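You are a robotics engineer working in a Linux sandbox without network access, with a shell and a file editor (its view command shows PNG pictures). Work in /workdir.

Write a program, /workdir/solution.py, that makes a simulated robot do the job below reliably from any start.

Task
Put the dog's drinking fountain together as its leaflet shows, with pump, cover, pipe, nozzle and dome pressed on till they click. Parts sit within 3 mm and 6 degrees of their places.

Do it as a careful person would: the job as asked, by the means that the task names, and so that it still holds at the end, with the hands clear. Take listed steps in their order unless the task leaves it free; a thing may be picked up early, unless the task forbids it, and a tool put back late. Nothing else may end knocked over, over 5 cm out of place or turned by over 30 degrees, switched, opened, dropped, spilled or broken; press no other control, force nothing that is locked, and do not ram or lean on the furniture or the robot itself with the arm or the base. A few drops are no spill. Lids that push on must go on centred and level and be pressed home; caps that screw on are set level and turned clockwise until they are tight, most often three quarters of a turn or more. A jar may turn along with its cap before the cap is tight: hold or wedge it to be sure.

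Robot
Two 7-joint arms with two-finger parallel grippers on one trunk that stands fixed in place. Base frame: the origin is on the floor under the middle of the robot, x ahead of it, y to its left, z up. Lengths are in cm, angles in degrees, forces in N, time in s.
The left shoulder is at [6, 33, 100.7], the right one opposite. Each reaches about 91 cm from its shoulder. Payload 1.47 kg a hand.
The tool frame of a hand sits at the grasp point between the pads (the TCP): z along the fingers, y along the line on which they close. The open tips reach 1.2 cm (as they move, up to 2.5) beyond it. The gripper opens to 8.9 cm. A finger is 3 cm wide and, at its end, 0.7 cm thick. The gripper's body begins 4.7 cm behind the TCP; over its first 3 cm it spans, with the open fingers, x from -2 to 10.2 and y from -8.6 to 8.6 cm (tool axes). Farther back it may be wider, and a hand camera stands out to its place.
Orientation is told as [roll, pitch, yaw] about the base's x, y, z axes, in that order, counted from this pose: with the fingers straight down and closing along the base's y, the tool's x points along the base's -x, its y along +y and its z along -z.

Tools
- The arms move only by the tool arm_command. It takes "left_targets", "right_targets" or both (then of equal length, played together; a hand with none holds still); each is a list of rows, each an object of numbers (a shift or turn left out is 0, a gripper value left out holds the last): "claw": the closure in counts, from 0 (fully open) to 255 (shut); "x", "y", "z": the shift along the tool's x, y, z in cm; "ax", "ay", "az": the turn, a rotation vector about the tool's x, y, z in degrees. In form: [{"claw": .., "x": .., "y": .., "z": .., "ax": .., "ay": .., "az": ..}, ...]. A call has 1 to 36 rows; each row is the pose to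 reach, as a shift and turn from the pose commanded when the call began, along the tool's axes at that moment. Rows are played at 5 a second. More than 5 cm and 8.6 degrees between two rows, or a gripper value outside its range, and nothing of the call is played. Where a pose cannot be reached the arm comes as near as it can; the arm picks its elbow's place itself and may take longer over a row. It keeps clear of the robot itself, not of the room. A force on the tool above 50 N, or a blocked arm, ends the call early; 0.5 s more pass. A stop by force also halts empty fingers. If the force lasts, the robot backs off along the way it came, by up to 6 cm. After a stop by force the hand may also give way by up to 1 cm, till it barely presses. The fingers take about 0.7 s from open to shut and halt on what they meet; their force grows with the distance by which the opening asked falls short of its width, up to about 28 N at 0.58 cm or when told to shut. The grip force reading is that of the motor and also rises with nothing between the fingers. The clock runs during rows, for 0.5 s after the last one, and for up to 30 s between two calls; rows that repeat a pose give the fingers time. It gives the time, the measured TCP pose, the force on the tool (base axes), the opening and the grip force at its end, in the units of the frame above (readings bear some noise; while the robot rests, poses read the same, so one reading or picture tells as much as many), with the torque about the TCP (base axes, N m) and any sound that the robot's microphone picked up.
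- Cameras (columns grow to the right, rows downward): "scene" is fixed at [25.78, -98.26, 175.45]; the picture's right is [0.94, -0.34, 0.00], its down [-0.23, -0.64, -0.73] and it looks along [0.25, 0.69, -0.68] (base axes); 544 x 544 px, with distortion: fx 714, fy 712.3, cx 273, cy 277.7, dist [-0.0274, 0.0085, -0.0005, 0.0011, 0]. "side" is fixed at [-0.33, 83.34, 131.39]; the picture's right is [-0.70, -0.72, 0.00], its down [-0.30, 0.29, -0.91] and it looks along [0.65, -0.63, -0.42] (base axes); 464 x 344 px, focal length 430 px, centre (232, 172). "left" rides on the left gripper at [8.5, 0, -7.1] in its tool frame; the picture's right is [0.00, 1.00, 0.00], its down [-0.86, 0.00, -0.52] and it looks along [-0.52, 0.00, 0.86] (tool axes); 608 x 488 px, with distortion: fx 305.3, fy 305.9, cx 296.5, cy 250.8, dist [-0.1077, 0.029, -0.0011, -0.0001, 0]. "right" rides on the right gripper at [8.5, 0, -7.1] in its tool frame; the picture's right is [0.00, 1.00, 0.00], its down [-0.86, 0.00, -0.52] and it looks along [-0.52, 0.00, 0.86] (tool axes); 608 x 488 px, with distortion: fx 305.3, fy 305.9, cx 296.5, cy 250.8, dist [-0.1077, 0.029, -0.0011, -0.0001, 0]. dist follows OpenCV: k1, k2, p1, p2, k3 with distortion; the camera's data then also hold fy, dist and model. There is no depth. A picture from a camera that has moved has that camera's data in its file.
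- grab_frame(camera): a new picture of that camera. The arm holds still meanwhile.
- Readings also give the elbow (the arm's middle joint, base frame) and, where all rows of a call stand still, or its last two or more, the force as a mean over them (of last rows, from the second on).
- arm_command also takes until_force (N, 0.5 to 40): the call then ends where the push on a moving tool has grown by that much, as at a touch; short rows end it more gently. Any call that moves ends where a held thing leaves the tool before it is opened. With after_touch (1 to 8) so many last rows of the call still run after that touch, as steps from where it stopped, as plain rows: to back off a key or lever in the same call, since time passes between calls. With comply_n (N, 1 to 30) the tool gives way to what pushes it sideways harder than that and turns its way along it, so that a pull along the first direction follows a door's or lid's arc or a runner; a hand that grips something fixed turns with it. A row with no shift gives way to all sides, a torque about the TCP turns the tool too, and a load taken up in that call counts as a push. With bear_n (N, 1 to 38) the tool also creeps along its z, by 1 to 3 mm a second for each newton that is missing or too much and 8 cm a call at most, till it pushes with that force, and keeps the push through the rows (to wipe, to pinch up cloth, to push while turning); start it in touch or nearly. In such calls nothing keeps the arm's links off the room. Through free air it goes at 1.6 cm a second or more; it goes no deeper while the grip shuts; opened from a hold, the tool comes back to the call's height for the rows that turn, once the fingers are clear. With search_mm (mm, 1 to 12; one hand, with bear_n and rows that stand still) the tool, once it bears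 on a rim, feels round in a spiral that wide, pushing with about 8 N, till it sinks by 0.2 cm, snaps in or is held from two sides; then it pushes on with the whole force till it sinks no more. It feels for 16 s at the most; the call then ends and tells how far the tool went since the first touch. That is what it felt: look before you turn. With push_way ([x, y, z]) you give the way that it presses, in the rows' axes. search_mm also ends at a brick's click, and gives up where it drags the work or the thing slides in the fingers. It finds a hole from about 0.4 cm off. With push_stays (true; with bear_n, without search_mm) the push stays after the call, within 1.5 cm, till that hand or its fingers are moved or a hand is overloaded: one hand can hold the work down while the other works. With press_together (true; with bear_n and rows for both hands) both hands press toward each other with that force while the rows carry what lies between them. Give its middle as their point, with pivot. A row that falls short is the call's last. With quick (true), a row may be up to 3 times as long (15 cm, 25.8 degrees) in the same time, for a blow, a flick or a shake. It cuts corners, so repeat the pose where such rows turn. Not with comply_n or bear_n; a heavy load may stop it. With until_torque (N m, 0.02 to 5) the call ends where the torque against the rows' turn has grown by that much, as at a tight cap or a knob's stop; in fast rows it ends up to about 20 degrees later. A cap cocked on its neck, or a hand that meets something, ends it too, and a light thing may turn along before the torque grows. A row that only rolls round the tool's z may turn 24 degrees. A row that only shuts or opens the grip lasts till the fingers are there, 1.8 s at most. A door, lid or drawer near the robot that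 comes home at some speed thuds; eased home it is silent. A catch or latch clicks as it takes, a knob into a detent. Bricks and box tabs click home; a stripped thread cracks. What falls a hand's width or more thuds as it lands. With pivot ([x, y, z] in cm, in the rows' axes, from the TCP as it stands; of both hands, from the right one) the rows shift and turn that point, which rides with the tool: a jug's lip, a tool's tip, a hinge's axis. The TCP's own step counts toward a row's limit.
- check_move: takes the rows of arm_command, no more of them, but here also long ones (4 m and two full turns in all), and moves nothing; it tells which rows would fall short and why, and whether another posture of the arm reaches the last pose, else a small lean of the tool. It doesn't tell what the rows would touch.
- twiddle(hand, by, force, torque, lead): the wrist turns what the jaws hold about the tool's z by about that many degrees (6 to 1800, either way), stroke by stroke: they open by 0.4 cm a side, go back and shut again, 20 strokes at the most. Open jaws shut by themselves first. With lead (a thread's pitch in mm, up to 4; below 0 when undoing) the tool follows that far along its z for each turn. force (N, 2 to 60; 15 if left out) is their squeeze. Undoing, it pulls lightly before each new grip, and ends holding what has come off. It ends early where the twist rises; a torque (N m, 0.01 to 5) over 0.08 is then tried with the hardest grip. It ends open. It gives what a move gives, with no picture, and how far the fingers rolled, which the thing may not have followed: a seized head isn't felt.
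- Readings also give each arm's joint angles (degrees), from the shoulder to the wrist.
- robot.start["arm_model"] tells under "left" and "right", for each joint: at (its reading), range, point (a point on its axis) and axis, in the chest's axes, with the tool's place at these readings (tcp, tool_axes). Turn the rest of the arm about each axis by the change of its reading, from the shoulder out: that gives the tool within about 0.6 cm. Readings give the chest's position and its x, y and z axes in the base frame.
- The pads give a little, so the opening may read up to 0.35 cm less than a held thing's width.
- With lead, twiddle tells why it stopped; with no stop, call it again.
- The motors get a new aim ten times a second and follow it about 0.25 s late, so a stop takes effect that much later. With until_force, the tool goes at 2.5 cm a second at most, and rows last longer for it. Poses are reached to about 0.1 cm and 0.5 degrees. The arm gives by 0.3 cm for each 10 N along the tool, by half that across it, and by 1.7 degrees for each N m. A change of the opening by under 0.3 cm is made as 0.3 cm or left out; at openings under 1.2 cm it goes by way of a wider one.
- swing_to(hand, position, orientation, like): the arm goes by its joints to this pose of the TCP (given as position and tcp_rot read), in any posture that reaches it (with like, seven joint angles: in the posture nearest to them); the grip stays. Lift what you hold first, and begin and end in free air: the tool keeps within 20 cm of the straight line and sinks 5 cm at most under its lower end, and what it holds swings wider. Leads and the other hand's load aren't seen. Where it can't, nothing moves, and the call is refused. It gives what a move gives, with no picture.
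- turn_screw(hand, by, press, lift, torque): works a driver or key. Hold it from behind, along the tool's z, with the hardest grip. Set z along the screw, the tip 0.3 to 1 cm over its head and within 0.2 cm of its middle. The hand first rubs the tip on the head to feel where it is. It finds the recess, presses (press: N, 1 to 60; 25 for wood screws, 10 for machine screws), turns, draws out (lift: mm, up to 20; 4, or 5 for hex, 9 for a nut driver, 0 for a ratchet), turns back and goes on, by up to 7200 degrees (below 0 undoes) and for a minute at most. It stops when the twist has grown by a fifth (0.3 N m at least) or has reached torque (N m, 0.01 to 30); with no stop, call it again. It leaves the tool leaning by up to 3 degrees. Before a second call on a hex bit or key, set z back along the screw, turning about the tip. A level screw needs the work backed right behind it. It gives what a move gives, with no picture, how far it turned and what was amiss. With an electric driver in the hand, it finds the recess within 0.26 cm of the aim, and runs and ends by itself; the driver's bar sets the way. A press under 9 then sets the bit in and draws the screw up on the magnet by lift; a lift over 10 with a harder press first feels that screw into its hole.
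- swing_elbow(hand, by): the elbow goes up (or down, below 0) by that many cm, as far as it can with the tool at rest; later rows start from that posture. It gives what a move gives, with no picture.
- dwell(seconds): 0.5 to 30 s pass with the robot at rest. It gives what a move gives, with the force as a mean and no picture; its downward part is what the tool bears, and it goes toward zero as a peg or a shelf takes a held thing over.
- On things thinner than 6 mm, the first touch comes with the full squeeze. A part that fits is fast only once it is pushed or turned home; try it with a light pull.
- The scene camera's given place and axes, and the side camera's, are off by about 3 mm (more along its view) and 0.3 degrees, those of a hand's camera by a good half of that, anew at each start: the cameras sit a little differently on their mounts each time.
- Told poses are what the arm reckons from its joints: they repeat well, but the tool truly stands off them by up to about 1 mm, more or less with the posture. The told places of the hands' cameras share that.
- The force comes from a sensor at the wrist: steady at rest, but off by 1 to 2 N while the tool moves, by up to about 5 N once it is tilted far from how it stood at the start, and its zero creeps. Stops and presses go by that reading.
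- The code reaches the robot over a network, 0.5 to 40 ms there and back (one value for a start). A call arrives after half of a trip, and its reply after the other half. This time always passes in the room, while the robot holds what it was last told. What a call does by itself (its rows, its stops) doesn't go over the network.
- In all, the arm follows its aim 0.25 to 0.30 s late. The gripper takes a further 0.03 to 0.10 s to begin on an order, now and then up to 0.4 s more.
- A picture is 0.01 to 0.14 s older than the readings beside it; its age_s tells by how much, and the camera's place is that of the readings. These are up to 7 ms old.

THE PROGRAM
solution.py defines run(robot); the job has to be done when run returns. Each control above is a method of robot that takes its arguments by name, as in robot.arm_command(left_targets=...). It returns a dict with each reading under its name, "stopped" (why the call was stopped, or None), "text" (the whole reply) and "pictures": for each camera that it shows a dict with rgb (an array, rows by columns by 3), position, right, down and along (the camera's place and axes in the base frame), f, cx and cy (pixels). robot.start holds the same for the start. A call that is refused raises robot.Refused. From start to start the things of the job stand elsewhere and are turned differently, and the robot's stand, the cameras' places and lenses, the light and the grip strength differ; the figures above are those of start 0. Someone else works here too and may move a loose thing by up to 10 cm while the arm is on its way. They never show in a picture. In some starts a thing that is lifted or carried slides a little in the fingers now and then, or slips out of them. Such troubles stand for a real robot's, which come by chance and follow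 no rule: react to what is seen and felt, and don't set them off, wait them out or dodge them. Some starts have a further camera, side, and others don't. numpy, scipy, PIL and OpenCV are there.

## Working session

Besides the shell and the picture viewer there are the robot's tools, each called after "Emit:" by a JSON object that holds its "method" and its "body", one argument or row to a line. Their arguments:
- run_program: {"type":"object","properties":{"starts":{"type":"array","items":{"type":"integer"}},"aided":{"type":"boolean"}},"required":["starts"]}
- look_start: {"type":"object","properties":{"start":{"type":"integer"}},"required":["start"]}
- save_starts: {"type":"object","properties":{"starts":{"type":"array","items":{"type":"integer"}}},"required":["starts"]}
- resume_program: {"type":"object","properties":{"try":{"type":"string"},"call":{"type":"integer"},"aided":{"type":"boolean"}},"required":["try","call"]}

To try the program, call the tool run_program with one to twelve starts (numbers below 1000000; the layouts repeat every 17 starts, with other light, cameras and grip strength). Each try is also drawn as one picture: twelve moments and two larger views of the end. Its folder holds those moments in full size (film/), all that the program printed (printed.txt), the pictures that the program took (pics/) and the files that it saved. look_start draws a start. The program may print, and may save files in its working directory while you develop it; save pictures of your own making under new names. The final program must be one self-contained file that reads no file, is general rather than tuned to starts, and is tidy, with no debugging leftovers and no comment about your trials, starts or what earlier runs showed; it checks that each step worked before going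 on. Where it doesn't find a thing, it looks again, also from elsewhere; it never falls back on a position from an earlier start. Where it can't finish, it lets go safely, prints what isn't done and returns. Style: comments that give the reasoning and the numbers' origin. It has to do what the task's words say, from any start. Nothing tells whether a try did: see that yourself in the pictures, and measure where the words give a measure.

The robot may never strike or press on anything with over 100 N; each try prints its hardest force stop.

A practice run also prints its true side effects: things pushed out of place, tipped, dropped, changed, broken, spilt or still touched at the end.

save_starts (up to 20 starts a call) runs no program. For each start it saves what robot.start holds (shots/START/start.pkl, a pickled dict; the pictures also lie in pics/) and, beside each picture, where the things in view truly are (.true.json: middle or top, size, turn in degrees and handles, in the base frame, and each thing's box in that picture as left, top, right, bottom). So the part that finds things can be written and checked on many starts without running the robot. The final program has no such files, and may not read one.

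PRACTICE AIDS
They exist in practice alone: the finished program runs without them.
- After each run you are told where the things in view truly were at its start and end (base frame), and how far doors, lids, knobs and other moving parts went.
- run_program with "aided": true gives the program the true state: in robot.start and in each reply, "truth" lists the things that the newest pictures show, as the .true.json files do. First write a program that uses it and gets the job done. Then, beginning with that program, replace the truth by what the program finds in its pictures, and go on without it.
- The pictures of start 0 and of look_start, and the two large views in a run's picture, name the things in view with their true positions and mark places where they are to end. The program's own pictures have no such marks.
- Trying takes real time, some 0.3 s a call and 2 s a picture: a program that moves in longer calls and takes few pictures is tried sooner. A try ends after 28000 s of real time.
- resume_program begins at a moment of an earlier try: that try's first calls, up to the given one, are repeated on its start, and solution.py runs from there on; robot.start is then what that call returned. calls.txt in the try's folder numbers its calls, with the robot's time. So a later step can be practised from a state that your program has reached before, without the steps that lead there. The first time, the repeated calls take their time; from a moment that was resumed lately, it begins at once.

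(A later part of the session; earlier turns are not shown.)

Emit:
{"method": "run_program", "body": {
  "starts": [0,3,8,30,2,10,15,5,7,16,1,26],
  "aided": true
}}

```text
start 0: the program ran to its end; ended at 412 s after 301 calls; force stops 0; side effects: none; picture: runs/018_start0/film.png
truly, at the start (base frame, cm): fountain basin middle [76.1, 12.1, 77.1], turned 78.0 degrees; impeller middle [63.3, 34.9, 75.3], turned -136.0 degrees; foam sleeve middle [72.9, -30.5, 75.7], turned -67.0 degrees; slotted tower middle [53.6, 17.7, 78.0], turned -70.0 degrees; filter holder middle [74.3, 50.6, 75.5], turned 152.0 degrees; charcoal filter middle [60.8, -37.5, 74.9], turned 88.0 degrees; charcoal filter middle [50.6, -34.6, 74.9], turned -17.0 degrees; steel drinking plate middle [75.8, -16.2, 75.2], turned -45.0 degrees; pump middle [50.7, -5.6, 75.6], turned 8.0 degrees; pump cover middle [55.3, -14.5, 75.6], turned -63.0 degrees; riser pipe middle [52.1, 35.9, 79.1], turned -72.0 degrees; nozzle middle [60.8, 5.7, 75.3], turned -100.0 degrees; splash dome middle [73.8, 37.0, 75.0], turned 61.0 degrees; peg stand middle [52.1, 35.9, 75.9], turned -72.0 degrees
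truly, at the end (base frame, cm): fountain basin middle [76.1, 12.1, 77.1], turned 78.0 degrees; impeller middle [63.3, 34.9, 75.3], turned -136.0 degrees; foam sleeve middle [72.9, -30.5, 75.7], turned -67.0 degrees; slotted tower middle [53.6, 17.7, 78.0], turned -70.0 degrees; filter holder middle [74.3, 50.6, 75.5], turned 152.0 degrees; charcoal filter middle [60.8, -37.5, 74.9], turned 88.0 degrees; charcoal filter middle [50.6, -34.6, 74.9], turned -17.0 degrees; steel drinking plate middle [75.8, -16.2, 75.2], turned -45.0 degrees; pump middle [76.1, 12.1, 76.2], turned 38.0 degrees; pump cover middle [76.1, 12.1, 78.8], turned -29.0 degrees; riser pipe middle [76.1, 12.1, 83.5], turned -88.0 degrees; nozzle middle [76.0, 12.1, 88.2], turned 166.0 degrees; splash dome middle [76.0, 12.1, 89.9], turned 48.0 degrees; peg stand middle [52.1, 35.9, 75.9], turned -72.0 degrees
The variant 0 [74.61 12.42 88.41] tilt50 az-15
The inhand [-0.08  0.08  0.14]
The in hand: noz [0.  0.  0.5] tilt 0 pipe z83.5 tilt 0 clicks 3
The feel 0.16 [76.44 11.9  94.  ] tilt16 az-15
The pressed: noz [0. 0. 0.] tilt 1 pipe z83.5 tilt 0 clicks 4
The dome is at its height and has borne the full force, but a click has not been heard.
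The fountain is put together.
{'arm_command': 1616.6, 'grab_frame': 51.4, 'check_move': 38.7, 'swing_to': 35.8} real 2132 cpu 99 mounts [array([-0.12, -0.09,  0.04]), array([-0.14, -0.15, -0.23])] level 74.03025373976557

start 3: the program ran to its end; ended at 381 s after 269 calls; force stops 0; side effects: none; picture: runs/018_start3/film.png
truly, at the start (base frame, cm): fountain basin middle [66.1, 1.5, 77.1], turned -94.0 degrees; impeller middle [56.7, 38.1, 75.3], turned -91.0 degrees; foam sleeve middle [54.4, -37.3, 75.7], turned -69.0 degrees; slotted tower middle [62.8, 24.0, 78.0], turned 59.0 degrees; filter holder middle [84.1, 39.8, 75.5], turned 146.0 degrees; charcoal filter middle [60.0, -21.6, 74.9], turned -70.0 degrees; charcoal filter middle [64.4, -43.5, 74.9], turned 89.0 degrees; steel drinking plate middle [74.9, -25.3, 75.2], turned 169.0 degrees; pump middle [51.9, -14.4, 75.6], turned 4.0 degrees; pump cover middle [44.4, -0.7, 75.6], turned 30.0 degrees; riser pipe middle [48.7, 20.0, 79.1], turned -93.0 degrees; nozzle middle [53.5, 44.4, 75.3], turned 18.0 degrees; splash dome middle [91.3, 21.1, 75.0], turned 153.0 degrees; peg stand middle [48.7, 20.0, 75.9], turned -93.0 degrees
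truly, at the end (base frame, cm): fountain basin middle [66.1, 1.5, 77.1], turned -94.0 degrees; impeller middle [56.7, 38.1, 75.3], turned -91.0 degrees; foam sleeve middle [54.4, -37.3, 75.7], turned -69.0 degrees; slotted tower middle [62.8, 24.0, 78.0], turned 59.0 degrees; filter holder middle [84.1, 39.8, 75.5], turned 146.0 degrees; charcoal filter middle [60.0, -21.6, 74.9], turned -70.0 degrees; charcoal filter middle [64.4, -43.5, 74.9], turned 89.0 degrees; steel drinking plate middle [74.9, -25.3, 75.2], turned 169.0 degrees; pump middle [66.1, 1.5, 76.2], turned 18.0 degrees; pump cover middle [66.1, 1.5, 78.8], turned 45.0 degrees; riser pipe middle [66.1, 1.5, 83.5], turned -106.0 degrees; nozzle middle [66.1, 1.5, 88.2], turned 151.0 degrees; splash dome middle [66.0, 1.5, 89.9], turned 155.0 degrees
The 38 N: noz [  4.8  24.4 -12.9] tilt 90 pipe z79.1 tilt 0 clicks 1
The variant 0 [64.62  2.33 88.45] tilt50 az-30
The inhand [-0.03 -0.02  0.6 ]
The worked [-0.08 -0.02  0.49]
The in hand: noz [-0.1  0.   0.5] tilt 1 pipe z83.5 tilt 0 clicks 3
The feel 0.09 [66.5   1.16 93.99] tilt8 az-30
The pressed: noz [0.  0.  0.1] tilt 3 pipe z83.5 tilt 0 clicks 4
The fountain is put together.
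{'arm_command': 1483.4, 'grab_frame': 51.4, 'check_move': 49.0, 'swing_to': 29.9} real 2013 cpu 111 mounts [array([-0.08, -0.16,  0.12]), array([ 0.13,  0.09, -0.13])] level 74.09025373976556

start 8: the program ran to its end; ended at 304 s after 170 calls; force stops 0; side effects: none; picture: runs/018_start8/film.png
truly, at the start (base frame, cm): fountain basin middle [66.2, -1.7, 77.1], turned -87.0 degrees; impeller middle [69.2, 24.8, 75.3], turned 173.0 degrees; foam sleeve middle [62.4, -45.8, 75.7], turned 160.0 degrees; slotted tower middle [52.4, 47.2, 78.0], turned -71.0 degrees; filter holder middle [67.3, 43.5, 75.5], turned -134.0 degrees; charcoal filter middle [49.7, -10.2, 74.9], turned -88.0 degrees; charcoal filter middle [48.0, -27.5, 74.9], turned -101.0 degrees; steel drinking plate middle [75.1, -32.7, 75.2], turned 162.0 degrees; pump middle [55.8, -28.1, 75.6], turned 176.0 degrees; pump cover middle [78.9, -18.4, 75.6], turned -28.0 degrees; riser pipe middle [52.0, 24.9, 79.1], turned -97.0 degrees; nozzle middle [48.0, 2.2, 75.3], turned -121.0 degrees; splash dome middle [72.6, 18.2, 75.0], turned 89.0 degrees; peg stand middle [52.0, 24.9, 75.9], turned -97.0 degrees
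truly, at the end (base frame, cm): fountain basin middle [66.2, -1.7, 77.1], turned -87.0 degrees; impeller middle [69.2, 24.8, 75.3], turned 173.0 degrees; foam sleeve middle [62.4, -45.8, 75.7], turned 160.0 degrees; slotted tower middle [52.4, 47.2, 78.0], turned -71.0 degrees; filter holder middle [67.3, 43.5, 75.5], turned -134.0 degrees; charcoal filter middle [49.7, -10.2, 74.9], turned -88.0 degrees; charcoal filter middle [48.0, -27.5, 74.9], turned -101.0 degrees; steel drinking plate middle [75.1, -32.7, 75.2], turned 162.0 degrees; pump middle [66.2, -1.7, 76.2], turned -154.0 degrees; riser pipe middle [66.2, -1.7, 83.5], turned -120.0 degrees; nozzle middle [48.0, 2.2, 75.3], turned -121.0 degrees; splash dome middle [72.6, 18.2, 75.0], turned 89.0 degrees
The nozzle: the peg stand is no longer where it was.
The nozzle: the peg stand is no longer where it was.
Not done: the nozzle could not be fitted.
{'arm_command': 948.8, 'grab_frame': 40.3, 'check_move': 50.6, 'swing_to': 33.8} real 1463 cpu 112 mounts [array([-0.15, -0.32,  0.15]), array([-0.14,  0.07,  0.17])] level 74.18129419855576

start 30: the program ran to its end; ended at 382 s after 262 calls; force stops 0; side effects: none; picture: runs/018_start30/film.png
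truly, at the start (base frame, cm): fountain basin middle [68.5, -1.3, 77.1], turned -81.0 degrees; impeller middle [47.3, 16.3, 76.1], turned 27.0 degrees; foam sleeve middle [61.8, -31.6, 75.7], turned -166.0 degrees; slotted tower middle [50.7, 2.9, 78.0], turned 27.0 degrees; filter holder middle [66.4, 36.3, 75.5], turned 45.0 degrees; charcoal filter middle [59.4, -19.6, 74.9], turned 174.0 degrees; charcoal filter middle [56.9, -47.0, 74.9], turned -164.0 degrees; steel drinking plate middle [79.3, -33.2, 75.2], turned 11.0 degrees; pump middle [52.2, -6.1, 75.6], turned -50.0 degrees; pump cover middle [46.9, -30.7, 75.6], turned -172.0 degrees; riser pipe middle [50.0, 24.6, 79.1], turned -87.0 degrees; nozzle middle [47.6, -13.0, 75.3], turned 95.0 degrees; splash dome middle [85.7, -5.8, 75.0], turned -33.0 degrees; peg stand middle [50.0, 24.6, 75.9], turned -87.0 degrees
truly, at the end (base frame, cm): fountain basin middle [68.5, -1.3, 77.1], turned -81.0 degrees; impeller middle [47.3, 16.3, 76.1], turned 27.0 degrees; foam sleeve middle [61.8, -31.6, 75.7], turned -166.0 degrees; slotted tower middle [50.7, 2.9, 78.0], turned 27.0 degrees; filter holder middle [66.4, 36.3, 75.5], turned 45.0 degrees; charcoal filter middle [59.4, -19.6, 74.9], turned 174.0 degrees; charcoal filter middle [56.9, -47.0, 74.9], turned -164.0 degrees; steel drinking plate middle [79.3, -33.2, 75.2], turned 11.0 degrees; pump middle [68.5, -1.3, 76.2], turned -79.0 degrees; pump cover middle [68.5, -1.3, 78.8], turned -142.0 degrees; riser pipe middle [68.5, -1.3, 83.5], turned -106.0 degrees; nozzle middle [68.4, -1.3, 88.2], turned -136.0 degrees; splash dome middle [68.3, -1.4, 89.9], turned -19.0 degrees
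The variant 1 [67.13 -2.72 88.35] tilt50 az-135
The inhand [0.04 0.18 0.45]
The worked [0.01 0.2  0.34]
The in hand: noz [0.  0.  0.5] tilt 1 pipe z83.5 tilt 0 clicks 3
The feel 0.15 [68.54 -1.73 93.98] tilt16 az-30
The pressed: noz [-0.1  0.1  0.1] tilt 4 pipe z83.5 tilt 0 clicks 4
The fountain is put together.
{'arm_command': 1437.3, 'grab_frame': 49.5, 'check_move': 47.2, 'swing_to': 17.8} real 1931 cpu 103 mounts [array([-0.07,  0.06, -0.18]), array([-0.13, -0.19, -0.07])] level 74.10025373976556

start 2: the program ran to its end; ended at 402 s after 302 calls; force stops 0; side effects: none; picture: runs/018_start2/film.png
truly, at the start (base frame, cm): fountain basin middle [70.6, 6.5, 77.1], turned -9.0 degrees; impeller middle [53.9, 6.0, 75.3], turned -154.0 degrees; foam sleeve middle [50.9, -21.3, 75.7], turned 32.0 degrees; slotted tower middle [84.2, 28.8, 78.0], turned -155.0 degrees; filter holder middle [68.1, 46.8, 75.5], turned 157.0 degrees; charcoal filter middle [61.4, -13.8, 74.9], turned 97.0 degrees; charcoal filter middle [59.2, -37.7, 74.9], turned -101.0 degrees; steel drinking plate middle [76.1, -14.5, 75.2], turned 74.0 degrees; pump middle [79.6, -30.1, 75.6], turned 47.0 degrees; pump cover middle [48.4, -4.4, 75.6], turned 135.0 degrees; riser pipe middle [49.4, 30.2, 79.1], turned -83.0 degrees; nozzle middle [62.2, 26.6, 75.3], turned 169.0 degrees; splash dome middle [61.9, 34.5, 75.0], turned 161.0 degrees; peg stand middle [49.4, 30.2, 75.9], turned -83.0 degrees
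truly, at the end (base frame, cm): fountain basin middle [70.6, 6.5, 77.1], turned -9.0 degrees; impeller middle [53.9, 6.0, 75.3], turned -154.0 degrees; foam sleeve middle [50.9, -21.3, 75.7], turned 32.0 degrees; slotted tower middle [84.2, 28.8, 78.0], turned -155.0 degrees; filter holder middle [68.1, 46.8, 75.5], turned 157.0 degrees; charcoal filter middle [61.4, -13.8, 74.9], turned 97.0 degrees; charcoal filter middle [59.2, -37.7, 74.9], turned -101.0 degrees; steel drinking plate middle [76.1, -14.5, 75.2], turned 74.0 degrees; pump middle [70.6, 6.5, 76.2], turned 77.0 degrees; pump cover middle [70.6, 6.5, 78.8], turned 173.0 degrees; riser pipe middle [70.6, 6.5, 83.5], turned -94.0 degrees; nozzle middle [70.5, 6.5, 88.2], turned 91.0 degrees; splash dome middle [70.4, 6.5, 89.9], turned 147.0 degrees; peg stand middle [49.4, 30.2, 75.9], turned -83.0 degrees
The variant 1 [70.56  8.   88.42] tilt40 az90
The inhand [0.01 0.1  0.62]
The worked [0.03 0.09 0.52]
The in hand: noz [ 0.  -0.1  0.5] tilt 0 pipe z83.5 tilt 0 clicks 3
The feel 0.5 [70.99  6.02 94.41] tilt16 az-15
The pressed: noz [-0.1  0.   0.4] tilt 3 pipe z83.5 tilt 0 clicks 3
The 38 N: noz [-0.1  0.   0.1] tilt 6 pipe z83.5 tilt 0 clicks 4
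The fountain is put together.
{'arm_command': 1496.2, 'grab_frame': 47.5, 'check_move': 111.8, 'swing_to': 35.4} real 2071 cpu 105 mounts [array([-0.31,  0.21,  0.03]), array([-0.28,  0.09,  0.3 ])] level 74.04025373976556

start 10: the program ran to its end; ended at 412 s after 306 calls; force stops 0; side effects: none; picture: runs/018_start10/film.png
truly, at the start (base frame, cm): fountain basin middle [65.0, 2.0, 77.1], turned -90.0 degrees; impeller middle [49.2, 43.5, 75.3], turned 173.0 degrees; foam sleeve middle [64.9, -28.9, 75.7], turned 20.0 degrees; slotted tower middle [70.4, 17.6, 78.0], turned 89.0 degrees; filter holder middle [75.7, 31.5, 75.5], turned 89.0 degrees; charcoal filter middle [47.7, -24.3, 74.9], turned 63.0 degrees; charcoal filter middle [59.4, -41.9, 74.9], turned -155.0 degrees; steel drinking plate middle [79.3, -17.8, 75.2], turned -98.0 degrees; pump middle [58.6, -17.1, 75.6], turned 109.0 degrees; pump cover middle [49.8, -38.7, 75.6], turned 73.0 degrees; riser pipe middle [53.1, 28.9, 79.1], turned -88.0 degrees; nozzle middle [52.5, 35.9, 76.1], turned -98.0 degrees; splash dome middle [83.3, 14.2, 75.0], turned 29.0 degrees; peg stand middle [53.1, 28.9, 75.9], turned -88.0 degrees
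truly, at the end (base frame, cm): fountain basin middle [65.0, 2.0, 77.1], turned -90.0 degrees; impeller middle [49.2, 43.5, 75.3], turned 173.0 degrees; foam sleeve middle [64.9, -28.9, 75.7], turned 20.0 degrees; slotted tower middle [70.4, 17.6, 78.0], turned 89.0 degrees; filter holder middle [75.7, 31.5, 75.5], turned 89.0 degrees; charcoal filter middle [47.7, -24.3, 74.9], turned 63.0 degrees; charcoal filter middle [59.4, -41.9, 74.9], turned -155.0 degrees; steel drinking plate middle [79.3, -17.8, 75.2], turned -98.0 degrees; pump middle [65.0, 2.0, 76.2], turned 124.0 degrees; pump cover middle [65.0, 2.0, 78.8], turned 119.0 degrees; riser pipe middle [65.0, 2.0, 83.5], turned -115.0 degrees; nozzle middle [64.9, 2.0, 88.2], turned 152.0 degrees; splash dome middle [64.8, 2.0, 89.9], turned 15.0 degrees; peg stand middle [53.1, 28.9, 75.9], turned -88.0 degrees
The 38 N: noz [ -0.6   7.  -12.1] tilt 90 pipe z79.1 tilt 0 clicks 1
The nozzle: the impeller is no longer where it was.
The variant 1 [63.5   2.82 88.39] tilt50 az-30
The inhand [ 0.01 -0.05  0.57]
The worked [-0.06  0.03  0.17]
The in hand: noz [0.  0.  0.1] tilt 1 pipe z83.5 tilt 0 clicks 4
The feel 0.08 [64.94  1.92 93.82] tilt0 az-30
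The pressed: noz [-0.1  0.   0.1] tilt 1 pipe z83.5 tilt 0 clicks 4
The dome is at its height and has borne the full force, but a click has not been heard.
The fountain is put together.
{'arm_command': 1681.1, 'grab_frame': 49.6, 'check_move': 136.5, 'swing_to': 38.0} real 2322 cpu 119 mounts [array([-0.12, -0.06, -0.03]), array([ 0.44,  0.2 , -0.1 ])] level 74.05025373976557

start 15: the program ran to its end; ended at 385 s after 266 calls; force stops 0; side effects: none; picture: runs/018_start15/film.png
truly, at the start (base frame, cm): fountain basin middle [64.6, 7.6, 77.1], turned -92.0 degrees; impeller middle [82.7, 20.3, 75.3], turned 123.0 degrees; foam sleeve middle [48.5, -34.5, 75.7], turned -117.0 degrees; slotted tower middle [62.9, 23.8, 78.0], turned -93.0 degrees; filter holder middle [68.0, 35.4, 75.5], turned 176.0 degrees; charcoal filter middle [53.7, -21.4, 74.9], turned -171.0 degrees; charcoal filter middle [63.7, -33.2, 74.9], turned -9.0 degrees; steel drinking plate middle [73.3, -13.1, 75.2], turned 108.0 degrees; pump middle [50.0, 13.5, 75.6], turned 129.0 degrees; pump cover middle [58.6, -11.5, 75.6], turned 124.0 degrees; riser pipe middle [51.3, 32.6, 79.1], turned -83.0 degrees; nozzle middle [58.1, 32.1, 75.3], turned -2.0 degrees; splash dome middle [75.9, 24.3, 75.0], turned 117.0 degrees; peg stand middle [51.3, 32.6, 75.9], turned -83.0 degrees
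truly, at the end (base frame, cm): fountain basin middle [64.6, 7.6, 77.1], turned -92.0 degrees; impeller middle [82.7, 20.3, 75.3], turned 123.0 degrees; foam sleeve middle [48.5, -34.5, 75.7], turned -117.0 degrees; slotted tower middle [62.9, 23.8, 78.0], turned -93.0 degrees; filter holder middle [68.0, 35.4, 75.5], turned 176.0 degrees; charcoal filter middle [53.7, -21.4, 74.9], turned -171.0 degrees; charcoal filter middle [63.7, -33.2, 74.9], turned -9.0 degrees; steel drinking plate middle [73.3, -13.1, 75.2], turned 108.0 degrees; pump middle [64.6, 7.6, 76.2], turned 130.0 degrees; pump cover middle [64.6, 7.6, 78.9], turned 140.0 degrees; riser pipe middle [64.6, 7.6, 83.6], turned -113.0 degrees; nozzle middle [64.6, 7.6, 88.3], turned -162.0 degrees; splash dome middle [64.6, 7.6, 89.9], turned 88.0 degrees; peg stand middle [51.3, 32.6, 75.9], turned -83.0 degrees
The variant 1 [63.07  6.6  88.15] tilt60 az30
The inhand [0.04 0.05 0.09]
The in hand: noz [ 0.  -0.1  0.5] tilt 1 pipe z83.5 tilt 0 clicks 3
The feel 0.07 [64.83  7.65 93.85] tilt16 az30
The pressed: noz [ 0.  -0.1  0.1] tilt 3 pipe z83.5 tilt 0 clicks 4
The fountain is put together.
{'arm_command': 1375.5, 'grab_frame': 51.7, 'check_move': 101.4, 'swing_to': 33.5} real 1967 cpu 110 mounts [array([-0.14,  0.03, -0.05]), array([ 0.16, -0.03, -0.44])] level 73.97025373976557

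start 5: the program ran to its end; ended at 262 s after 155 calls; force stops 0; side effects: none; picture: runs/018_start5/film.png
truly, at the start (base frame, cm): fountain basin middle [68.5, 9.2, 77.1], turned -5.0 degrees; impeller middle [53.2, 25.7, 76.1], turned -9.0 degrees; foam sleeve middle [51.8, -30.8, 75.7], turned 167.0 degrees; slotted tower middle [67.5, 26.7, 78.0], turned 171.0 degrees; filter holder middle [71.0, 42.3, 75.5], turned -166.0 degrees; charcoal filter middle [45.4, 10.1, 74.9], turned 60.0 degrees; charcoal filter middle [62.3, -23.0, 74.9], turned 52.0 degrees; steel drinking plate middle [80.7, -20.2, 75.2], turned 108.0 degrees; pump middle [72.3, -35.2, 75.6], turned -68.0 degrees; pump cover middle [57.5, -10.6, 75.6], turned -165.0 degrees; riser pipe middle [53.8, 32.1, 79.1], turned -75.0 degrees; nozzle middle [63.2, 28.4, 75.3], turned 89.0 degrees; splash dome middle [84.0, 31.5, 75.0], turned -93.0 degrees
truly, at the end (base frame, cm): fountain basin middle [68.5, 9.2, 77.1], turned -5.0 degrees; impeller middle [53.2, 25.7, 76.1], turned -9.0 degrees; foam sleeve middle [51.8, -30.8, 75.7], turned 167.0 degrees; slotted tower middle [67.5, 26.7, 78.0], turned 171.0 degrees; filter holder middle [71.0, 42.3, 75.5], turned -166.0 degrees; charcoal filter middle [45.4, 10.1, 74.9], turned 60.0 degrees; charcoal filter middle [62.3, -23.0, 74.9], turned 52.0 degrees; steel drinking plate middle [80.7, -20.2, 75.2], turned 108.0 degrees; pump middle [68.5, 9.2, 76.2], turned -39.0 degrees; pump cover middle [68.5, 9.2, 78.8], turned -135.0 degrees; riser pipe middle [68.5, 9.2, 83.5], turned -90.0 degrees; nozzle middle [63.2, 28.4, 75.3], turned 89.0 degrees; splash dome middle [84.0, 31.5, 75.0], turned -93.0 degrees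; peg stand middle [53.8, 32.2, 75.9], turned -75.0 degrees
The 38 N: noz [  9.4  -3.7 -12.9] tilt 125 pipe z79.1 tilt 0 clicks 1
The nozzle: there is no way to bring it to its place.
The nozzle: there is no way to bring it to its place.
Not done: the nozzle could not be fitted.
{'arm_command': 836.0, 'grab_frame': 33.6, 'check_move': 16.7, 'swing_to': 29.4} real 1299 cpu 109 mounts [array([ 0.08, -0.08,  0.17]), array([ 0.26, -0.02, -0.09])] level 74.07025373976556

start 7: the program ran to its end; ended at 288 s after 155 calls; force stops 0; side effects: none; picture: runs/018_start7/film.png
truly, at the start (base frame, cm): fountain basin middle [66.9, 9.6, 77.1], turned -84.0 degrees; impeller middle [47.4, 27.1, 75.3], turned -102.0 degrees; foam sleeve middle [44.7, -16.2, 75.7], turned 59.0 degrees; slotted tower middle [63.6, 27.7, 78.0], turned -55.0 degrees; filter holder middle [72.7, 49.3, 75.5], turned 65.0 degrees; charcoal filter middle [46.5, 0.9, 74.9], turned 127.0 degrees; charcoal filter middle [64.3, -37.4, 74.9], turned -60.0 degrees; steel drinking plate middle [65.7, -15.6, 75.2], turned -86.0 degrees; pump middle [48.3, 19.9, 75.6], turned -113.0 degrees; pump cover middle [51.6, -27.5, 75.6], turned -150.0 degrees; riser pipe middle [53.4, 34.7, 79.1], turned -87.0 degrees; nozzle middle [48.6, 42.3, 75.8], turned -177.0 degrees; splash dome middle [79.5, 28.8, 75.0], turned 127.0 degrees; peg stand middle [53.4, 34.7, 75.9], turned -87.0 degrees
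truly, at the end (base frame, cm): fountain basin middle [66.8, 9.6, 77.1], turned -84.0 degrees; impeller middle [47.4, 27.1, 75.3], turned -102.0 degrees; foam sleeve middle [44.7, -16.2, 75.7], turned 59.0 degrees; slotted tower middle [63.6, 27.7, 78.0], turned -55.0 degrees; filter holder middle [72.7, 49.3, 75.5], turned 65.0 degrees; charcoal filter middle [46.5, 0.9, 74.9], turned 127.0 degrees; charcoal filter middle [64.3, -37.4, 74.9], turned -60.0 degrees; steel drinking plate middle [65.7, -15.6, 75.2], turned -86.0 degrees; pump middle [66.8, 9.6, 76.2], turned -115.0 degrees; pump cover middle [66.8, 9.6, 78.8], turned -120.0 degrees; riser pipe middle [49.1, 29.6, 75.5], turned -106.0 degrees; nozzle middle [48.6, 42.3, 75.8], turned -178.0 degrees; splash dome middle [79.5, 28.8, 75.0], turned 127.0 degrees; peg stand middle [53.4, 34.7, 75.9], turned -87.0 degrees
The 38 N: noz [ -4.8   7.6 -12.4] tilt 67 pipe z79.1 tilt 0 clicks 1
The riser pipe: stopped in row 7 (left hand): the held thing left the tool; the commanded pose is now the measured one.
The riser pipe: there is no way to bring it to its place.
Not done: the riser pipe could not be fitted.
{'arm_command': 850.4, 'grab_frame': 49.9, 'check_move': 77.4, 'swing_to': 33.1} real 1275 cpu 87 mounts [array([0.13, 0.15, 0.01]), array([-0.18, -0.04,  0.35])] level 74.12025373976556

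start 16: the program ran to its end; ended at 118 s after 43 calls; force stops 0; side effects: none; picture: runs/018_start16/film.png
truly, at the start (base frame, cm): fountain basin middle [65.0, 17.0, 77.1], turned -90.0 degrees; impeller middle [72.0, 35.3, 75.3], turned 106.0 degrees; foam sleeve middle [53.2, -19.0, 75.7], turned 28.0 degrees; slotted tower middle [49.6, 21.1, 78.0], turned -101.0 degrees; filter holder middle [67.7, 57.5, 75.5], turned 148.0 degrees; charcoal filter middle [54.1, -3.3, 74.9], turned -12.0 degrees; charcoal filter middle [57.3, -30.5, 74.9], turned -163.0 degrees; steel drinking plate middle [70.3, -10.7, 75.2], turned 88.0 degrees; pump middle [81.1, 7.4, 75.6], turned 111.0 degrees; pump cover middle [48.1, -11.4, 75.6], turned 78.0 degrees; riser pipe middle [51.7, 44.9, 79.1], turned -98.0 degrees; nozzle middle [51.2, 29.8, 75.3], turned 36.0 degrees; splash dome middle [81.8, 28.9, 75.0], turned 143.0 degrees; peg stand middle [51.7, 44.9, 75.9], turned -98.0 degrees
truly, at the end (base frame, cm): fountain basin middle [74.4, 17.9, 77.1], turned -88.0 degrees; impeller middle [72.0, 35.3, 75.3], turned 106.0 degrees; foam sleeve middle [53.2, -19.0, 75.7], turned 28.0 degrees; slotted tower middle [49.6, 21.1, 78.0], turned -101.0 degrees; filter holder middle [67.7, 57.5, 75.5], turned 148.0 degrees; charcoal filter middle [54.1, -3.3, 74.9], turned -12.0 degrees; charcoal filter middle [57.3, -30.5, 74.9], turned -163.0 degrees; steel drinking plate middle [70.3, -10.7, 75.2], turned 88.0 degrees; pump middle [81.1, 7.4, 75.6], turned 111.0 degrees; pump cover middle [48.1, -11.4, 75.6], turned 78.0 degrees; riser pipe middle [51.7, 44.9, 79.1], turned -98.0 degrees; nozzle middle [51.2, 29.8, 75.3], turned 36.0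 degrees; splash dome middle [81.8, 28.9, 75.0], turned 143.0 degrees; peg stand middle [51.7, 44.9, 75.9], turned -98.0 degrees
The pump: the dome is no longer where it was.
The pump: the dome is no longer where it was.
Not done: the pump could not be fitted.
{'arm_command': 302.9, 'grab_frame': 22.2, 'check_move': 10.1, 'swing_to': 27.2} real 628 cpu 70 mounts [array([-0.21,  0.15,  0.16]), array([-0.16, -0.19,  0.14])] level 74.07025373976556

start 1: the program ran to its end; ended at 320 s after 194 calls; force stops 0; side effects: none; picture: runs/018_start1/film.png
truly, at the start (base frame, cm): fountain basin middle [70.6, 4.2, 77.1], turned -98.0 degrees; impeller middle [77.5, 25.2, 75.3], turned 27.0 degrees; foam sleeve middle [52.3, -35.1, 75.7], turned 165.0 degrees; slotted tower middle [53.8, 5.7, 78.0], turned 15.0 degrees; filter holder middle [67.0, 24.4, 75.5], turned 169.0 degrees; charcoal filter middle [57.1, -16.2, 74.9], turned -35.0 degrees; charcoal filter middle [72.9, -42.3, 74.9], turned -17.0 degrees; steel drinking plate middle [87.0, -23.3, 75.2], turned 127.0 degrees; pump middle [69.5, -32.6, 75.6], turned -136.0 degrees; pump cover middle [60.0, -29.9, 75.6], turned -50.0 degrees; riser pipe middle [53.7, 23.9, 79.1], turned -91.0 degrees; nozzle middle [62.4, 35.2, 75.3], turned 173.0 degrees; splash dome middle [81.4, 42.7, 75.0], turned 124.0 degrees; peg stand middle [53.7, 23.9, 75.9], turned -91.0 degrees
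truly, at the end (base frame, cm): fountain basin middle [70.6, 4.2, 77.1], turned -98.0 degrees; impeller middle [77.5, 25.2, 75.3], turned 27.0 degrees; foam sleeve middle [52.3, -35.1, 75.7], turned 165.0 degrees; slotted tower middle [53.8, 5.7, 78.0], turned 15.0 degrees; filter holder middle [67.0, 24.4, 75.5], turned 169.0 degrees; charcoal filter middle [57.1, -16.2, 74.9], turned -35.0 degrees; charcoal filter middle [72.9, -42.3, 74.9], turned -17.0 degrees; steel drinking plate middle [87.0, -23.3, 75.2], turned 127.0 degrees; pump middle [70.6, 4.2, 76.2], turned -105.0 degrees; pump cover middle [70.6, 4.2, 78.8], turned -20.0 degrees; riser pipe middle [70.6, 4.2, 83.6], turned -104.0 degrees; nozzle middle [62.4, 35.2, 75.3], turned 173.0 degrees; splash dome middle [81.4, 42.7, 75.0], turned 124.0 degrees
The 38 N: noz [ -8.3  31.  -12.9] tilt 90 pipe z83.7 tilt 1 clicks 2
The riser pipe: its top is +0.4 cm off.
The riser pipe: it is nowhere to be seen.
Not done: the riser pipe could not be fitted.
{'arm_command': 1062.2, 'grab_frame': 54.9, 'check_move': 10.8, 'swing_to': 39.6} real 1591 cpu 114 mounts [array([-0.14, -0.15, -0.12]), array([-0.02, -0.01, -0.08])] level 74.05025373976557

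start 26: the program ran to its end; ended at 231 s after 111 calls; force stops 0; side effects: none; picture: runs/018_start26/film.png
truly, at the start (base frame, cm): fountain basin middle [69.1, -2.2, 77.1], turned -88.0 degrees; impeller middle [56.1, 42.0, 75.3], turned -116.0 degrees; foam sleeve middle [54.1, -35.9, 75.7], turned -49.0 degrees; slotted tower middle [67.3, 36.5, 78.0], turned -15.0 degrees; filter holder middle [76.1, 18.1, 75.5], turned -63.0 degrees; charcoal filter middle [70.5, -24.8, 74.9], turned -81.0 degrees; charcoal filter middle [69.0, -48.5, 74.9], turned 21.0 degrees; steel drinking plate middle [86.6, -37.8, 75.2], turned 139.0 degrees; pump middle [55.1, -20.6, 75.6], turned -9.0 degrees; pump cover middle [57.9, -27.0, 75.6], turned -163.0 degrees; riser pipe middle [54.7, 24.9, 79.1], turned -90.0 degrees; nozzle middle [74.6, 34.2, 75.3], turned 154.0 degrees; splash dome middle [49.9, 7.5, 75.0], turned -158.0 degrees; peg stand middle [54.7, 24.9, 75.9], turned -90.0 degrees
truly, at the end (base frame, cm): fountain basin middle [69.1, -2.2, 77.1], turned -88.0 degrees; impeller middle [56.1, 42.0, 75.3], turned -116.0 degrees; foam sleeve middle [54.1, -35.9, 75.7], turned -49.0 degrees; slotted tower middle [67.3, 36.5, 78.0], turned -15.0 degrees; filter holder middle [76.1, 18.1, 75.5], turned -63.0 degrees; charcoal filter middle [70.5, -24.8, 74.9], turned -81.0 degrees; charcoal filter middle [69.0, -48.5, 74.9], turned 21.0 degrees; steel drinking plate middle [86.6, -37.8, 75.2], turned 139.0 degrees; pump middle [69.1, -2.2, 76.2], turned 8.0 degrees; pump cover middle [57.9, -27.0, 75.6], turned -163.0 degrees; riser pipe middle [54.7, 24.9, 79.1], turned -90.0 degrees; nozzle middle [74.6, 34.2, 75.3], turned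 154.0 degrees; splash dome middle [49.9, 7.5, 75.0], turned -158.0 degrees
The 38 N: noz [ 19.9   9.3 -12.9] tilt 90 pipe z79.1 tilt 0 clicks 1
The pump: its top is +0.3 cm off.
The pump: the arm fell short of its aim.
Not done: the pump could not be fitted.
{'arm_command': 655.1, 'grab_frame': 42.0, 'check_move': 7.5, 'swing_to': 16.3} real 1114 cpu 103 mounts [array([-0.04,  0.11, -0.05]), array([-0.27,  0.04, -0.08])] level 74.02025373976556
```

```bash
cd /workdir; for s in 2 10 30; do echo "=== $s"; awk '/The variant/{f=1} /ROUTE dome/{f=0} f' runs/018_start$s/log.txt | grep -v -e confirm -e '^ pic' -e grip | cut -c1-150 | sed 's/     nudge//' ; done
```

```text
=== 2
The variant 1 [70.56  8.   88.42] tilt40 az90
   sink free=False off[0.04 0.12 1.04]
  touch [0.04 0.12 1.04]
 d[-0.02 -0.01 -0.03] r0.4 F[0.5 1.2 4.1] c[-0.11  0.02 -0.45]
 d[-0.03 -0.01 -0.11] r0.6 F[0.9 1.3 9.2] c[-0.21  0.05 -0.9 ]
 d[-0.05  0.02 -0.22] r0.5 F[ 1.1  1.1 11.5] c[-0.25  0.09 -1.22]
 d[-0.01 -0.01 -0.41] r0.3 F[ 0.5  0.9 11.6] c[-0.24  0.11 -1.39]
 d[-0.03 -0.01 -0.42] r0.3 F[ 0.1  0.7 12.6] c[-0.22  0.13 -1.55]
 d[-0.02 -0.01 -0.42] r0.1 F[ 0.3  0.8 13.9] c[-0.24  0.14 -1.67]
 d[-0.01 -0.01 -0.42] r0.1 F[ 0.2  1.  14.8] c[-0.27  0.16 -1.79]
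 d[-0.03 -0.02 -0.42] r0.2 F[0.6 1.6 0.4] c[-0.02  0.01 -0.42]
The inhand [0.01 0.1  0.62]
 d[-0.01  0.   -0.02] r0.7 F[-0.3  1.2 10.2] c[-0.25  0.03 -1.  ]
 d[ 0.01 -0.05 -0.02] r1.3 F[-0.3  0.6  9.7] c[-0.25 -0.01 -0.94]
 d[ 0.04  0.   -0.08] r1.3 F[0.2 1.1 9.6] c[-0.21  0.03 -1.  ]
 d[-0.01  0.07 -0.16] r2.6 F[0.5 0.5 9.6] c[-0.25  0.07 -1.06]
 d[-0.07  0.01 -0.12] r2.4 F[-0.2  0.2  8.7] c[-0.29  0.03 -1.01]
 d[-0.02 -0.08 -0.07] r1.4 F[0.1 1.3 9.8] c[-0.24 -0.01 -0.95]
 d[ 0.02  0.04 -0.12] r1.3 F[ 1.1  0.  10.3] c[-0.2   0.03 -1.01]
 d[-0.05  0.1  -0.17] r2.5 F[1.6 0.  8.3] c[-0.24  0.07 -1.07]
 d[-0.08 -0.03 -0.12] r2.7 F[0.  1.1 8.4] c[-0.28  0.03 -1.01]
 d[ 0.02  0.   -0.1 ] r0.9 F[ 0.2  0.6 10.2] c[-0.24  0.03 -1.01]
 d[ 0.02 -0.01 -0.1 ] r0.8 F[-1.2  0.7  0.9] c[ 0.03 -0.01 -0.11]
The worked [0.03 0.09 0.52]
The in hand: noz [ 0.  -0.1  0.5] tilt 0 pipe z83.5 tilt 0 clicks 3
   lower free=True off[ 0.01 -0.12 -0.13] q[ -9.  48.  52.  73. -45.  62.  30.]
   sink free=False off[-0.03 -0.13  1.49]
 d[-0.05  0.    0.  ] r0.3 F[0.2 0.1 3.9] c[-0.1   0.04 -0.45]
 d[-0.09  0.04  0.01] r0.6 F[ 0.8 -0.6  9.4] c[-0.17  0.09 -0.9 ]
 d[-0.04  0.04  0.  ] r0.3 F[ 0.  -0.4 13.4] c[-0.19  0.1  -1.35]
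 d[-0.07 -0.07 -0.04] r0.5 F[-0.2  0.2 19. ] c[-0.26  0.1  -1.8 ]
 d[-0.06  0.02 -0.08] r0.3 F[-1.5 -0.3 23.8] c[-0.3   0.19 -2.25]
 d[-0.11  0.01 -0.1 ] r0.4 F[-1.4 -0.4 25.6] c[-0.33  0.19 -2.47]
 d[-0.04 -0.1  -0.14] r0.2 F[-1.8  0.2 26.8] c[-0.3   0.18 -2.59]
 d[-0.04 -0.07 -0.14] r0.1 F[-1.7 -0.4 28. ] c[-0.32  0.26 -2.71]
 d[-0.05 -0.05 -0.09] r0.1 F[-0.9 -0.2  1.6] c[-0.07 -0.06 -0.13]
  FEEL 0.50 clicks=3 t286
The feel 0.5 [70.99  6.02 94.41] tilt16 az-15
The pressed: noz [-0.1  0.   0.4] tilt 3 pipe z83.5 tilt 0 clicks 3
   sink free=False off[-0.01  0.02  1.06]
  !! t290 left heard=snap stopped=None [70.66  6.05 92.58] tilt18 az-15 w0.0
 d[-0.32  0.01 -0.39] r1.7 F[-0.5  0.1 29.8] c[0. 0. 0.] 38
    1.7 t: 290.3 | heard: snap
 d[-0.32  0.01 -0.39] r1.7 F[-0.5  0.3 29.6] c[0. 0. 0.]
The 38 N: noz [-0.1  0.   0.1] tilt 6 pipe z83.5 tilt 0 clicks 4
=== 10
The variant 1 [63.5   2.82 88.39] tilt50 az-30
   sink free=False off[ 0.01 -0.04  1.02]
  touch [ 0.01 -0.04  1.02]
 d[-0.02  0.01 -0.02] r0.5 F[-0.1  0.1  3.7] c[-0.1   0.05 -0.45]
 d[-0.08  0.05 -0.23] r0.4 F[ 0.7 -0.1  4.6] c[-0.2  0.1 -0.9]
 d[-0.07  0.05 -0.34] r0.7 F[0.3 0.1 9.6] c[-0.23  0.13 -1.35]
 d[ 0.    0.01 -0.42] r0.4 F[-0.2  0.6 12. ] c[-0.27  0.15 -1.64]
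 d[-0.04  0.03 -0.43] r0.2 F[ 0.3 -0.1 12.9] c[-0.28  0.16 -1.78]
 d[ 0.01  0.   -0.46] r0.3 F[ 0.  0. 14.] c[-0.3   0.17 -1.9 ]
 d[ 0.   -0.01 -0.45] r0.1 F[0.1 0.1 0.3] c[-0.01  0.01 -0.45]
The inhand [ 0.01 -0.05  0.57]
 d[-0.01  0.03 -0.04] r1.1 F[ 0.3 -0.2  9.3] c[-0.22  0.11 -1.  ]
 d[-0.08 -0.05 -0.04] r1.7 F[-0.5  0.2  9.6] c[-0.22  0.07 -0.97]
 d[ 0.01  0.05 -0.04] r1.1 F[0.1 0.  9.2] c[-0.18  0.12 -0.95]
 d[-0.05  0.09 -0.16] r2.7 F[-0.2  0.1  8.9] c[-0.22  0.15 -1.03]
 d[-0.13  0.07 -0.23] r2.8 F[ 0.4 -0.7  7.6] c[-0.26  0.12 -1.06]
 d[-0.08  0.01 -0.19] r1.6 F[ 0.6 -0.7  6.8] c[-0.22  0.08 -0.98]
 d[-0.02  0.09 -0.22] r1.1 F[ 0.4 -1.   6.8] c[-0.18  0.12 -0.96]
 d[-0.07  0.13 -0.34] r2.4 F[ 1.1 -1.   6.7] c[-0.21  0.16 -1.04]
  !! t275 left heard=snap stopped=None [63.36  2.84 88.55] tilt53 az-32 w2.6
 d[-0.15  0.07 -0.41] r3.0 F[ 0.3 -1.   6.3] c[-0.25  0.12 -1.06]
 d[-0.07  0.07 -0.4 ] r0.9 F[ 1.2 -1.2  6.1] c[-0.21  0.12 -1.01]
 d[-0.07  0.08 -0.4 ] r1.0 F[ 1.5 -1.7  0.6] c[-0.06  0.07 -0.41]
The worked [-0.06  0.03  0.17]
The in hand: noz [0.  0.  0.1] tilt 1 pipe z83.5 tilt 0 clicks 4
   lower free=True off[ 0.05  0.   -0.09] q[  7.  49.  39.  59. -29.  80.  11.]
   sink free=False off[ 0.03 -0.01  0.98]
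 d[-0.05  0.05  0.  ] r0.3 F[ 1.5 -1.   3.3] c[-0.07  0.04 -0.33]
 d[ 0.   -0.01 -0.01] r0.3 F[0.2 0.  5.5] c[-0.04 -0.   -0.45]
 d[-0.03 -0.01  0.  ] r0.0 F[-0.1  0.  -0.1] c[-0.   -0.01 -0.01]
  FEEL 0.08 clicks=4 t289
The feel 0.08 [64.94  1.92 93.82] tilt0 az-30
The pressed: noz [-0.1  0.   0.1] tilt 1 pipe z83.5 tilt 0 clicks 4
=== 30
The variant 1 [67.13 -2.72 88.35] tilt50 az-135
   sink free=False off[0.1  0.16 0.9 ]
  touch [0.1  0.16 0.9 ]
 d[-0.05  0.   -0.05] r0.4 F[2.  0.2 3.7] c[-0.08  0.08 -0.45]
 d[-0.04  0.02 -0.15] r0.6 F[0.6 0.1 7.7] c[-0.11  0.16 -0.9 ]
 d[-0.06  0.04 -0.4 ] r0.1 F[ 1.1 -0.7  9. ] c[-0.15  0.22 -1.32]
 d[-0.04  0.03 -0.42] r0.3 F[ 0.  -0.7 12.7] c[-0.14  0.22 -1.65]
 d[-0.03  0.02 -0.45] r0.6 F[-1.   0.2 14. ] c[-0.15  0.22 -1.77]
 d[-0.06  0.02 -0.45] r0.5 F[ 1.   0.7 -1. ] c[-0.04  0.02 -0.45]
The inhand [0.04 0.18 0.45]
 d[-0.04  0.   -0.04] r0.8 F[ 0.2 -0.1 11.3] c[-0.17  0.18 -1.  ]
 d[-0.05 -0.04 -0.09] r1.8 F[ 1.9 -0.7 10.7] c[-0.17  0.14 -1.04]
 d[ 0.02  0.01 -0.04] r0.8 F[ 1.  -1.  10.2] c[-0.14  0.18 -0.96]
 d[-0.02  0.07 -0.04] r1.9 F[ 0.1 -0.9 10.6] c[-0.17  0.22 -0.96]
 d[-0.06  0.   -0.13] r2.7 F[ 0.  -0.2  9.5] c[-0.21  0.19 -1.05]
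 d[-0.04 -0.03 -0.14] r2.2 F[ 0.7 -1.4 10.2] c[-0.17  0.15 -1.05]
 d[ 0.03  0.   -0.07] r0.8 F[ 1.  -0.5 10. ] c[-0.14  0.19 -0.96]
 d[-0.03  0.07 -0.06] r2.1 F[ 0.  -0.9 10.6] c[-0.17  0.23 -0.97]
 d[-0.08  0.01 -0.16] r3.0 F[-0.1  0.1 10.3] c[-0.21  0.19 -1.05]
 d[-0.04  0.04 -0.12] r1.2 F[ 0.3 -0.9 10.1] c[-0.17  0.19 -1.01]
 d[-0.03  0.02 -0.11] r1.2 F[ 0.  -0.1  0.4] c[-0.04  0.05 -0.13]
The worked [0.01 0.2  0.34]
The in hand: noz [0.  0.  0.5] tilt 1 pipe z83.5 tilt 0 clicks 3
   lower free=True off[0.   0.03 0.04] q[  3.  48.  43.  69. -36.  60.  16.]
   sink free=False off[0.02 0.02 1.49]
 d[-0.1   0.01  0.  ] r0.5 F[ 0.  -0.2  5.7] c[-0.1   0.05 -0.45]
 d[-0.08 -0.01 -0.01] r0.5 F[-0.2 -0.1  9.7] c[-0.13  0.1  -0.9 ]
 d[-0.08 -0.01 -0.02] r0.3 F[ 0.   0.4 13.1] c[-0.17  0.15 -1.35]
 d[-0.07  0.   -0.05] r0.4 F[-1.   0.7 18.7] c[-0.2   0.22 -1.8 ]
 d[-0.1   0.06 -0.12] r0.4 F[-1.4  1.1 22.4] c[-0.26  0.28 -2.25]
  !! t294 left heard=snap stopped=None [68.65 -1.61 92.61] tilt16 az-30 w0.0
 d[-0.11  0.09 -0.48] r0.2 F[-1.4  1.2 22. ] c[-0.26  0.29 -2.56]
 d[-0.11  0.09 -0.44] r0.1 F[-0.5  0.3  2.2] c[-0.14  0.1  -0.48]
  FEEL 0.15 clicks=4 t296
The feel 0.15 [68.54 -1.73 93.98] tilt16 az-30
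The pressed: noz [-0.1  0.1  0.1] tilt 4 pipe z83.5 tilt 0 clicks 4
```

```bash
cd /workdir; f() { grep -v -e confirm -e '^ pic' -e grip -e search | cut -c1-170 | sed 's/     nudge//' ; }; echo == 1; awk '/ROUTE riser/{f=1} /search riser/&&f{exit} f' runs/018_start1/log.txt | f; echo == 26;  awk '/ROUTE pump/{f=1} /SWING/&&f{exit} f' runs/018_start26/log.txt | f | head -50; grep -h SWING runs/018_*/log.txt | head -8; grep -h -i refus runs/018_*/log.txt | sort | uniq -c | cut -c1-300
```

```text
== 1
ROUTE riser pipe left [54.23 23.74 83.09] tilt10 az-16 -> seat
   lower free=True off[-0.06  0.05 -0.01] q[  5.   5.   6. 131.   1.  34.  -7.]
   lower free=True off[ 0.06 -0.04  0.01] q[  5.  10.   5. 132.   0.  28.  -6.]
  hold 0.73 d[ 0.05 -0.08  0.02] r[0.24 0.52 0.04] e[0.05 0.01 0.09] a0.4
  stack True 0.64 [70.67  4.17 77.18] e[ 0.07 -0.03  0.08] a0.0 top e[ 0.07 -0.02  0.05] a0.0
   lower free=True off[-0.01 -0.1   0.07] q[18. 47.  9. 62. -7. 62. -3.]
  hold 0.73 d[ 0.07 -0.04  0.03] r[-0.02  0.34 -0.  ] e[ 0.11 -0.01 -0.  ] a1.0
  stack True 0.63 [70.66  4.18 77.18] e[ 0.06 -0.02  0.08] a0.0 top e[ 0.06 -0.02  0.05] a0.0
   sink free=False off[ 0.05 -0.01  0.23]
 d[-0.03  0.02 -0.01] r0.2 F[-0.2  0.2  3.5] c[-0.09  0.04 -0.4 ]
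 d[-0.07  0.05 -0.01] r0.5 F[ 0.  -0.3  5.2] c[-0.13  0.06 -0.57]
 d[-0.04  0.03 -0.01] r0.2 F[ 0.7 -0.8  6.2] c[-0.16  0.07 -0.69]
 d[-0.08  0.05  0.  ] r0.4 F[ 1.  -1.2 -0.4] c[-0.04  0.03 -0.01]
  INSERT True h0.13
   lower free=True off[ 0.02  0.   -0.03] q[17. 40. 10. 74. -6. 50. -4.]
   sink free=False off[ 0.03 -0.02  1.17]
 d[-0.04  0.01 -0.02] r0.2 F[-0.1  0.1  4.2] c[-0.1   0.04 -0.45]
 d[-0.02  0.01 -0.03] r0.6 F[0.  0.1 8.9] c[-0.18  0.08 -0.9 ]
 d[ 0.    0.01 -0.04] r0.5 F[-0.5  0.6 12.6] c[-0.26  0.12 -1.35]
 d[ 0.03  0.01 -0.1 ] r0.5 F[ 0.   0.1 17. ] c[-0.37  0.17 -1.8 ]
 d[ 0.01  0.02 -0.12] r0.4 F[-0.1  0.5 21.2] c[-0.47  0.2  -2.25]
 d[ 0.01  0.04 -0.14] r0.6 F[ 0.2  1.  25. ] c[-0.56  0.23 -2.64]
 d[-0.09  0.15 -0.16] r0.1 F[ 0.   1.6 25.8] c[-0.58  0.23 -2.78]
 d[ 0.03  0.   -0.13] r0.1 F[ 0.   1.4 27.1] c[-0.54  0.17 -2.89]
 d[ 0.04  0.04 -0.03] r0.3 F[ 0.1 -0.2  1.7] c[-0.04  0.02 -0.11]
  FEEL 0.24 clicks=2 t231
   sink free=False off[ 0.07 -0.02  1.21]
 d[-0.14  0.11 -0.1 ] r2.3 F[ 0.3  1.8 30.8] c[0. 0. 0.] 38
    1.7 t: 235.3
 d[-0.12  0.12 -0.1 ] r2.3 F[ 0.5  1.8 31. ] c[0. 0. 0.]
The 38 N: noz [ -8.3  31.  -12.9] tilt 90 pipe z83.7 tilt 1 clicks 2
The riser pipe: its top is +0.4 cm off.
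== 26
ROUTE pump left [ 55.52 -20.87  77.96] tilt10 az-45 -> seat
   lower free=True off[ 0.03 -0.04  0.01] q[ 34.  61.  27.  58. -28.  57.  14.]
   lower free=True off[-0.01  0.06  0.02] q[ 34.  62.  26.  60. -29.  53.  15.]
  hold 0.59 d[0.06 0.03 0.04] r[-0. -0. -0.] e[-0.05  0.02  0.01] a0.9
  stack True 0.66 [69.1  -2.21 77.15] e[-0.   -0.01  0.05] a0.0 top e[-0.   -0.01  0.05] a0.0
   lower free=True off[ 0.01  0.03 -0.01] q[ 15.  58.  25.  62. -25.  55.  11.]
  hold 0.56 d[-0.04 -0.   -0.02] r[-0.  0. -0.] e[-0.02 -0.06  0.03] a0.9
  stack True 0.65 [69.08 -2.2  77.15] e[-0.02  0.    0.05] a0.0 top e[-0.02  0.    0.05] a0.0
   sink free=False off[-0.04  0.01  0.5 ]
 d[-0.01  0.01 -0.28] r0.6 F[1.5 0.  0.4] c[-0.09  0.05 -0.4 ]
 d[ 0.01 -0.02 -0.29] r0.5 F[-0.3  0.1  5.3] c[-0.08  0.06 -0.77]
 d[ 0.01 -0.03 -0.29] r0.3 F[0.2 0.7 6.3] c[-0.11  0.07 -0.89]
 d[ 0.03 -0.08 -0.16] r0.3 F[-0.1  1.5  0.4] c[ 0.01 -0.03 -0.29]
  INSERT True h0.24
   lower free=True off[ 0.06 -0.05  0.07] q[ 17.  61.  24.  55. -23.  60.   9.]
   sink free=False off[ 0.04 -0.04  1.03]
 d[-0.03  0.02 -0.01] r0.3 F[ 0.5 -0.2  3.6] c[-0.1   0.05 -0.45]
 d[-0.03  0.   -0.02] r0.3 F[-0.5  0.9  8.8] c[-0.16  0.09 -0.9 ]
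 d[-0.01  0.01 -0.03] r0.2 F[-1.   1.9 13.3] c[-0.25  0.16 -1.35]
 d[-0.01  0.02 -0.03] r0.5 F[-1.5  1.7 18.4] c[-0.35  0.25 -1.8 ]
 d[-0.05  0.07 -0.07] r0.3 F[-0.7  0.6 22.2] c[-0.47  0.32 -2.25]
 d[ 0.    0.04 -0.06] r0.4 F[-1.8  2.1 25.7] c[-0.51  0.32 -2.57]
 d[-0.04  0.06 -0.1 ] r0.2 F[-1.6  1.7 26.5] c[-0.57  0.35 -2.69]
 d[-0.08  0.08 -0.12] r0.0 F[-1.2  1.3 27.4] c[-0.59  0.35 -2.81]
 d[-0.13  0.08 -0.02] r0.2 F[0.9 0.8 1.5] c[-0.12  0.1  -0.11]
  FEEL 0.21 clicks=0 t137
   sink free=False off[ 0.05 -0.01  1.23]
  !! t141 left heard=snap stopped=None [69.53 -2.45 80.52] tilt9 az-30 w1.49
 d[-0.07  0.08 -0.1 ] r1.3 F[-6.4  3.9 34.3] c[0. 0. 0.] 38
    1.9 t: 141.2 | heard: snap
 d[-0.07  0.08 -0.1 ] r1.3 F[-6.1  3.8 34.3] c[0. 0. 0.]
The 38 N: noz [ 19.9   9.3 -12.9] tilt 90 pipe z79.1 tilt 0 clicks 1
The pump: its top is +0.3 cm off.
  !! MOVE right 12 from [ 46.84 -50.04  87.14] tilt39 az-0 [-112.2   17.8   69.3  139.5 -119.1  -13.3   74.7] to [ 65.51 -73.82  87.15] tilt39 az0 at [ 64.08 -72.02  87.2
The pump: the arm fell short of its aim.
Not done: the pump could not be fitted.
SWING left [-21.2 -33.6  -8.9 128.7  -4.6  84.2   1.8] [ 133.8   33.6 -170.9  128.6    5.4   84.2   -9.3] 4.2 None
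SWING left [ 133.8   33.6 -170.9  128.6    5.4   84.2   -9.3] [-33.4 -33.1  -0.2 128.8   0.4  83.8  -3.8] 5.3 None
SWING right [  64.4   14.6 -111.7  102.9 -166.1  -82.3  159.9] [ 133.6   33.7 -170.4  128.5    5.3   84.4   -9.1] 7.9 None
SWING right [ 133.6   33.7 -170.4  128.5    5.3   84.4   -9.1] [-33.6 -33.1   0.3 128.6   0.3  84.   -3.6] 4.6 None
SWING right [ -9.9 -34.4 -16.6 127.7  -9.1  85.6   7. ] [ 133.6   33.1 -170.6  127.9    5.5   85.    -8.8] 4.5 None
SWING right [ 133.6   33.1 -170.6  127.9    5.5   85.    -8.8] [-33.3 -32.7   0.  128.1   0.2  84.6  -3. ] 4.8 None
SWING right [-11.9 -34.3 -15.2 128.   -8.4  85.2   6.1] [ 134.1   33.3 -171.1  128.2    5.3   84.7   -9. ] 4.2 None
SWING right [ 134.1   33.3 -171.1  128.2    5.3   84.7   -9. ] [-33.5 -32.6   0.  128.1   0.5  84.5  -3.9] 4.5 None
      1 the robot refused (it found no way there; nothing moved)
```

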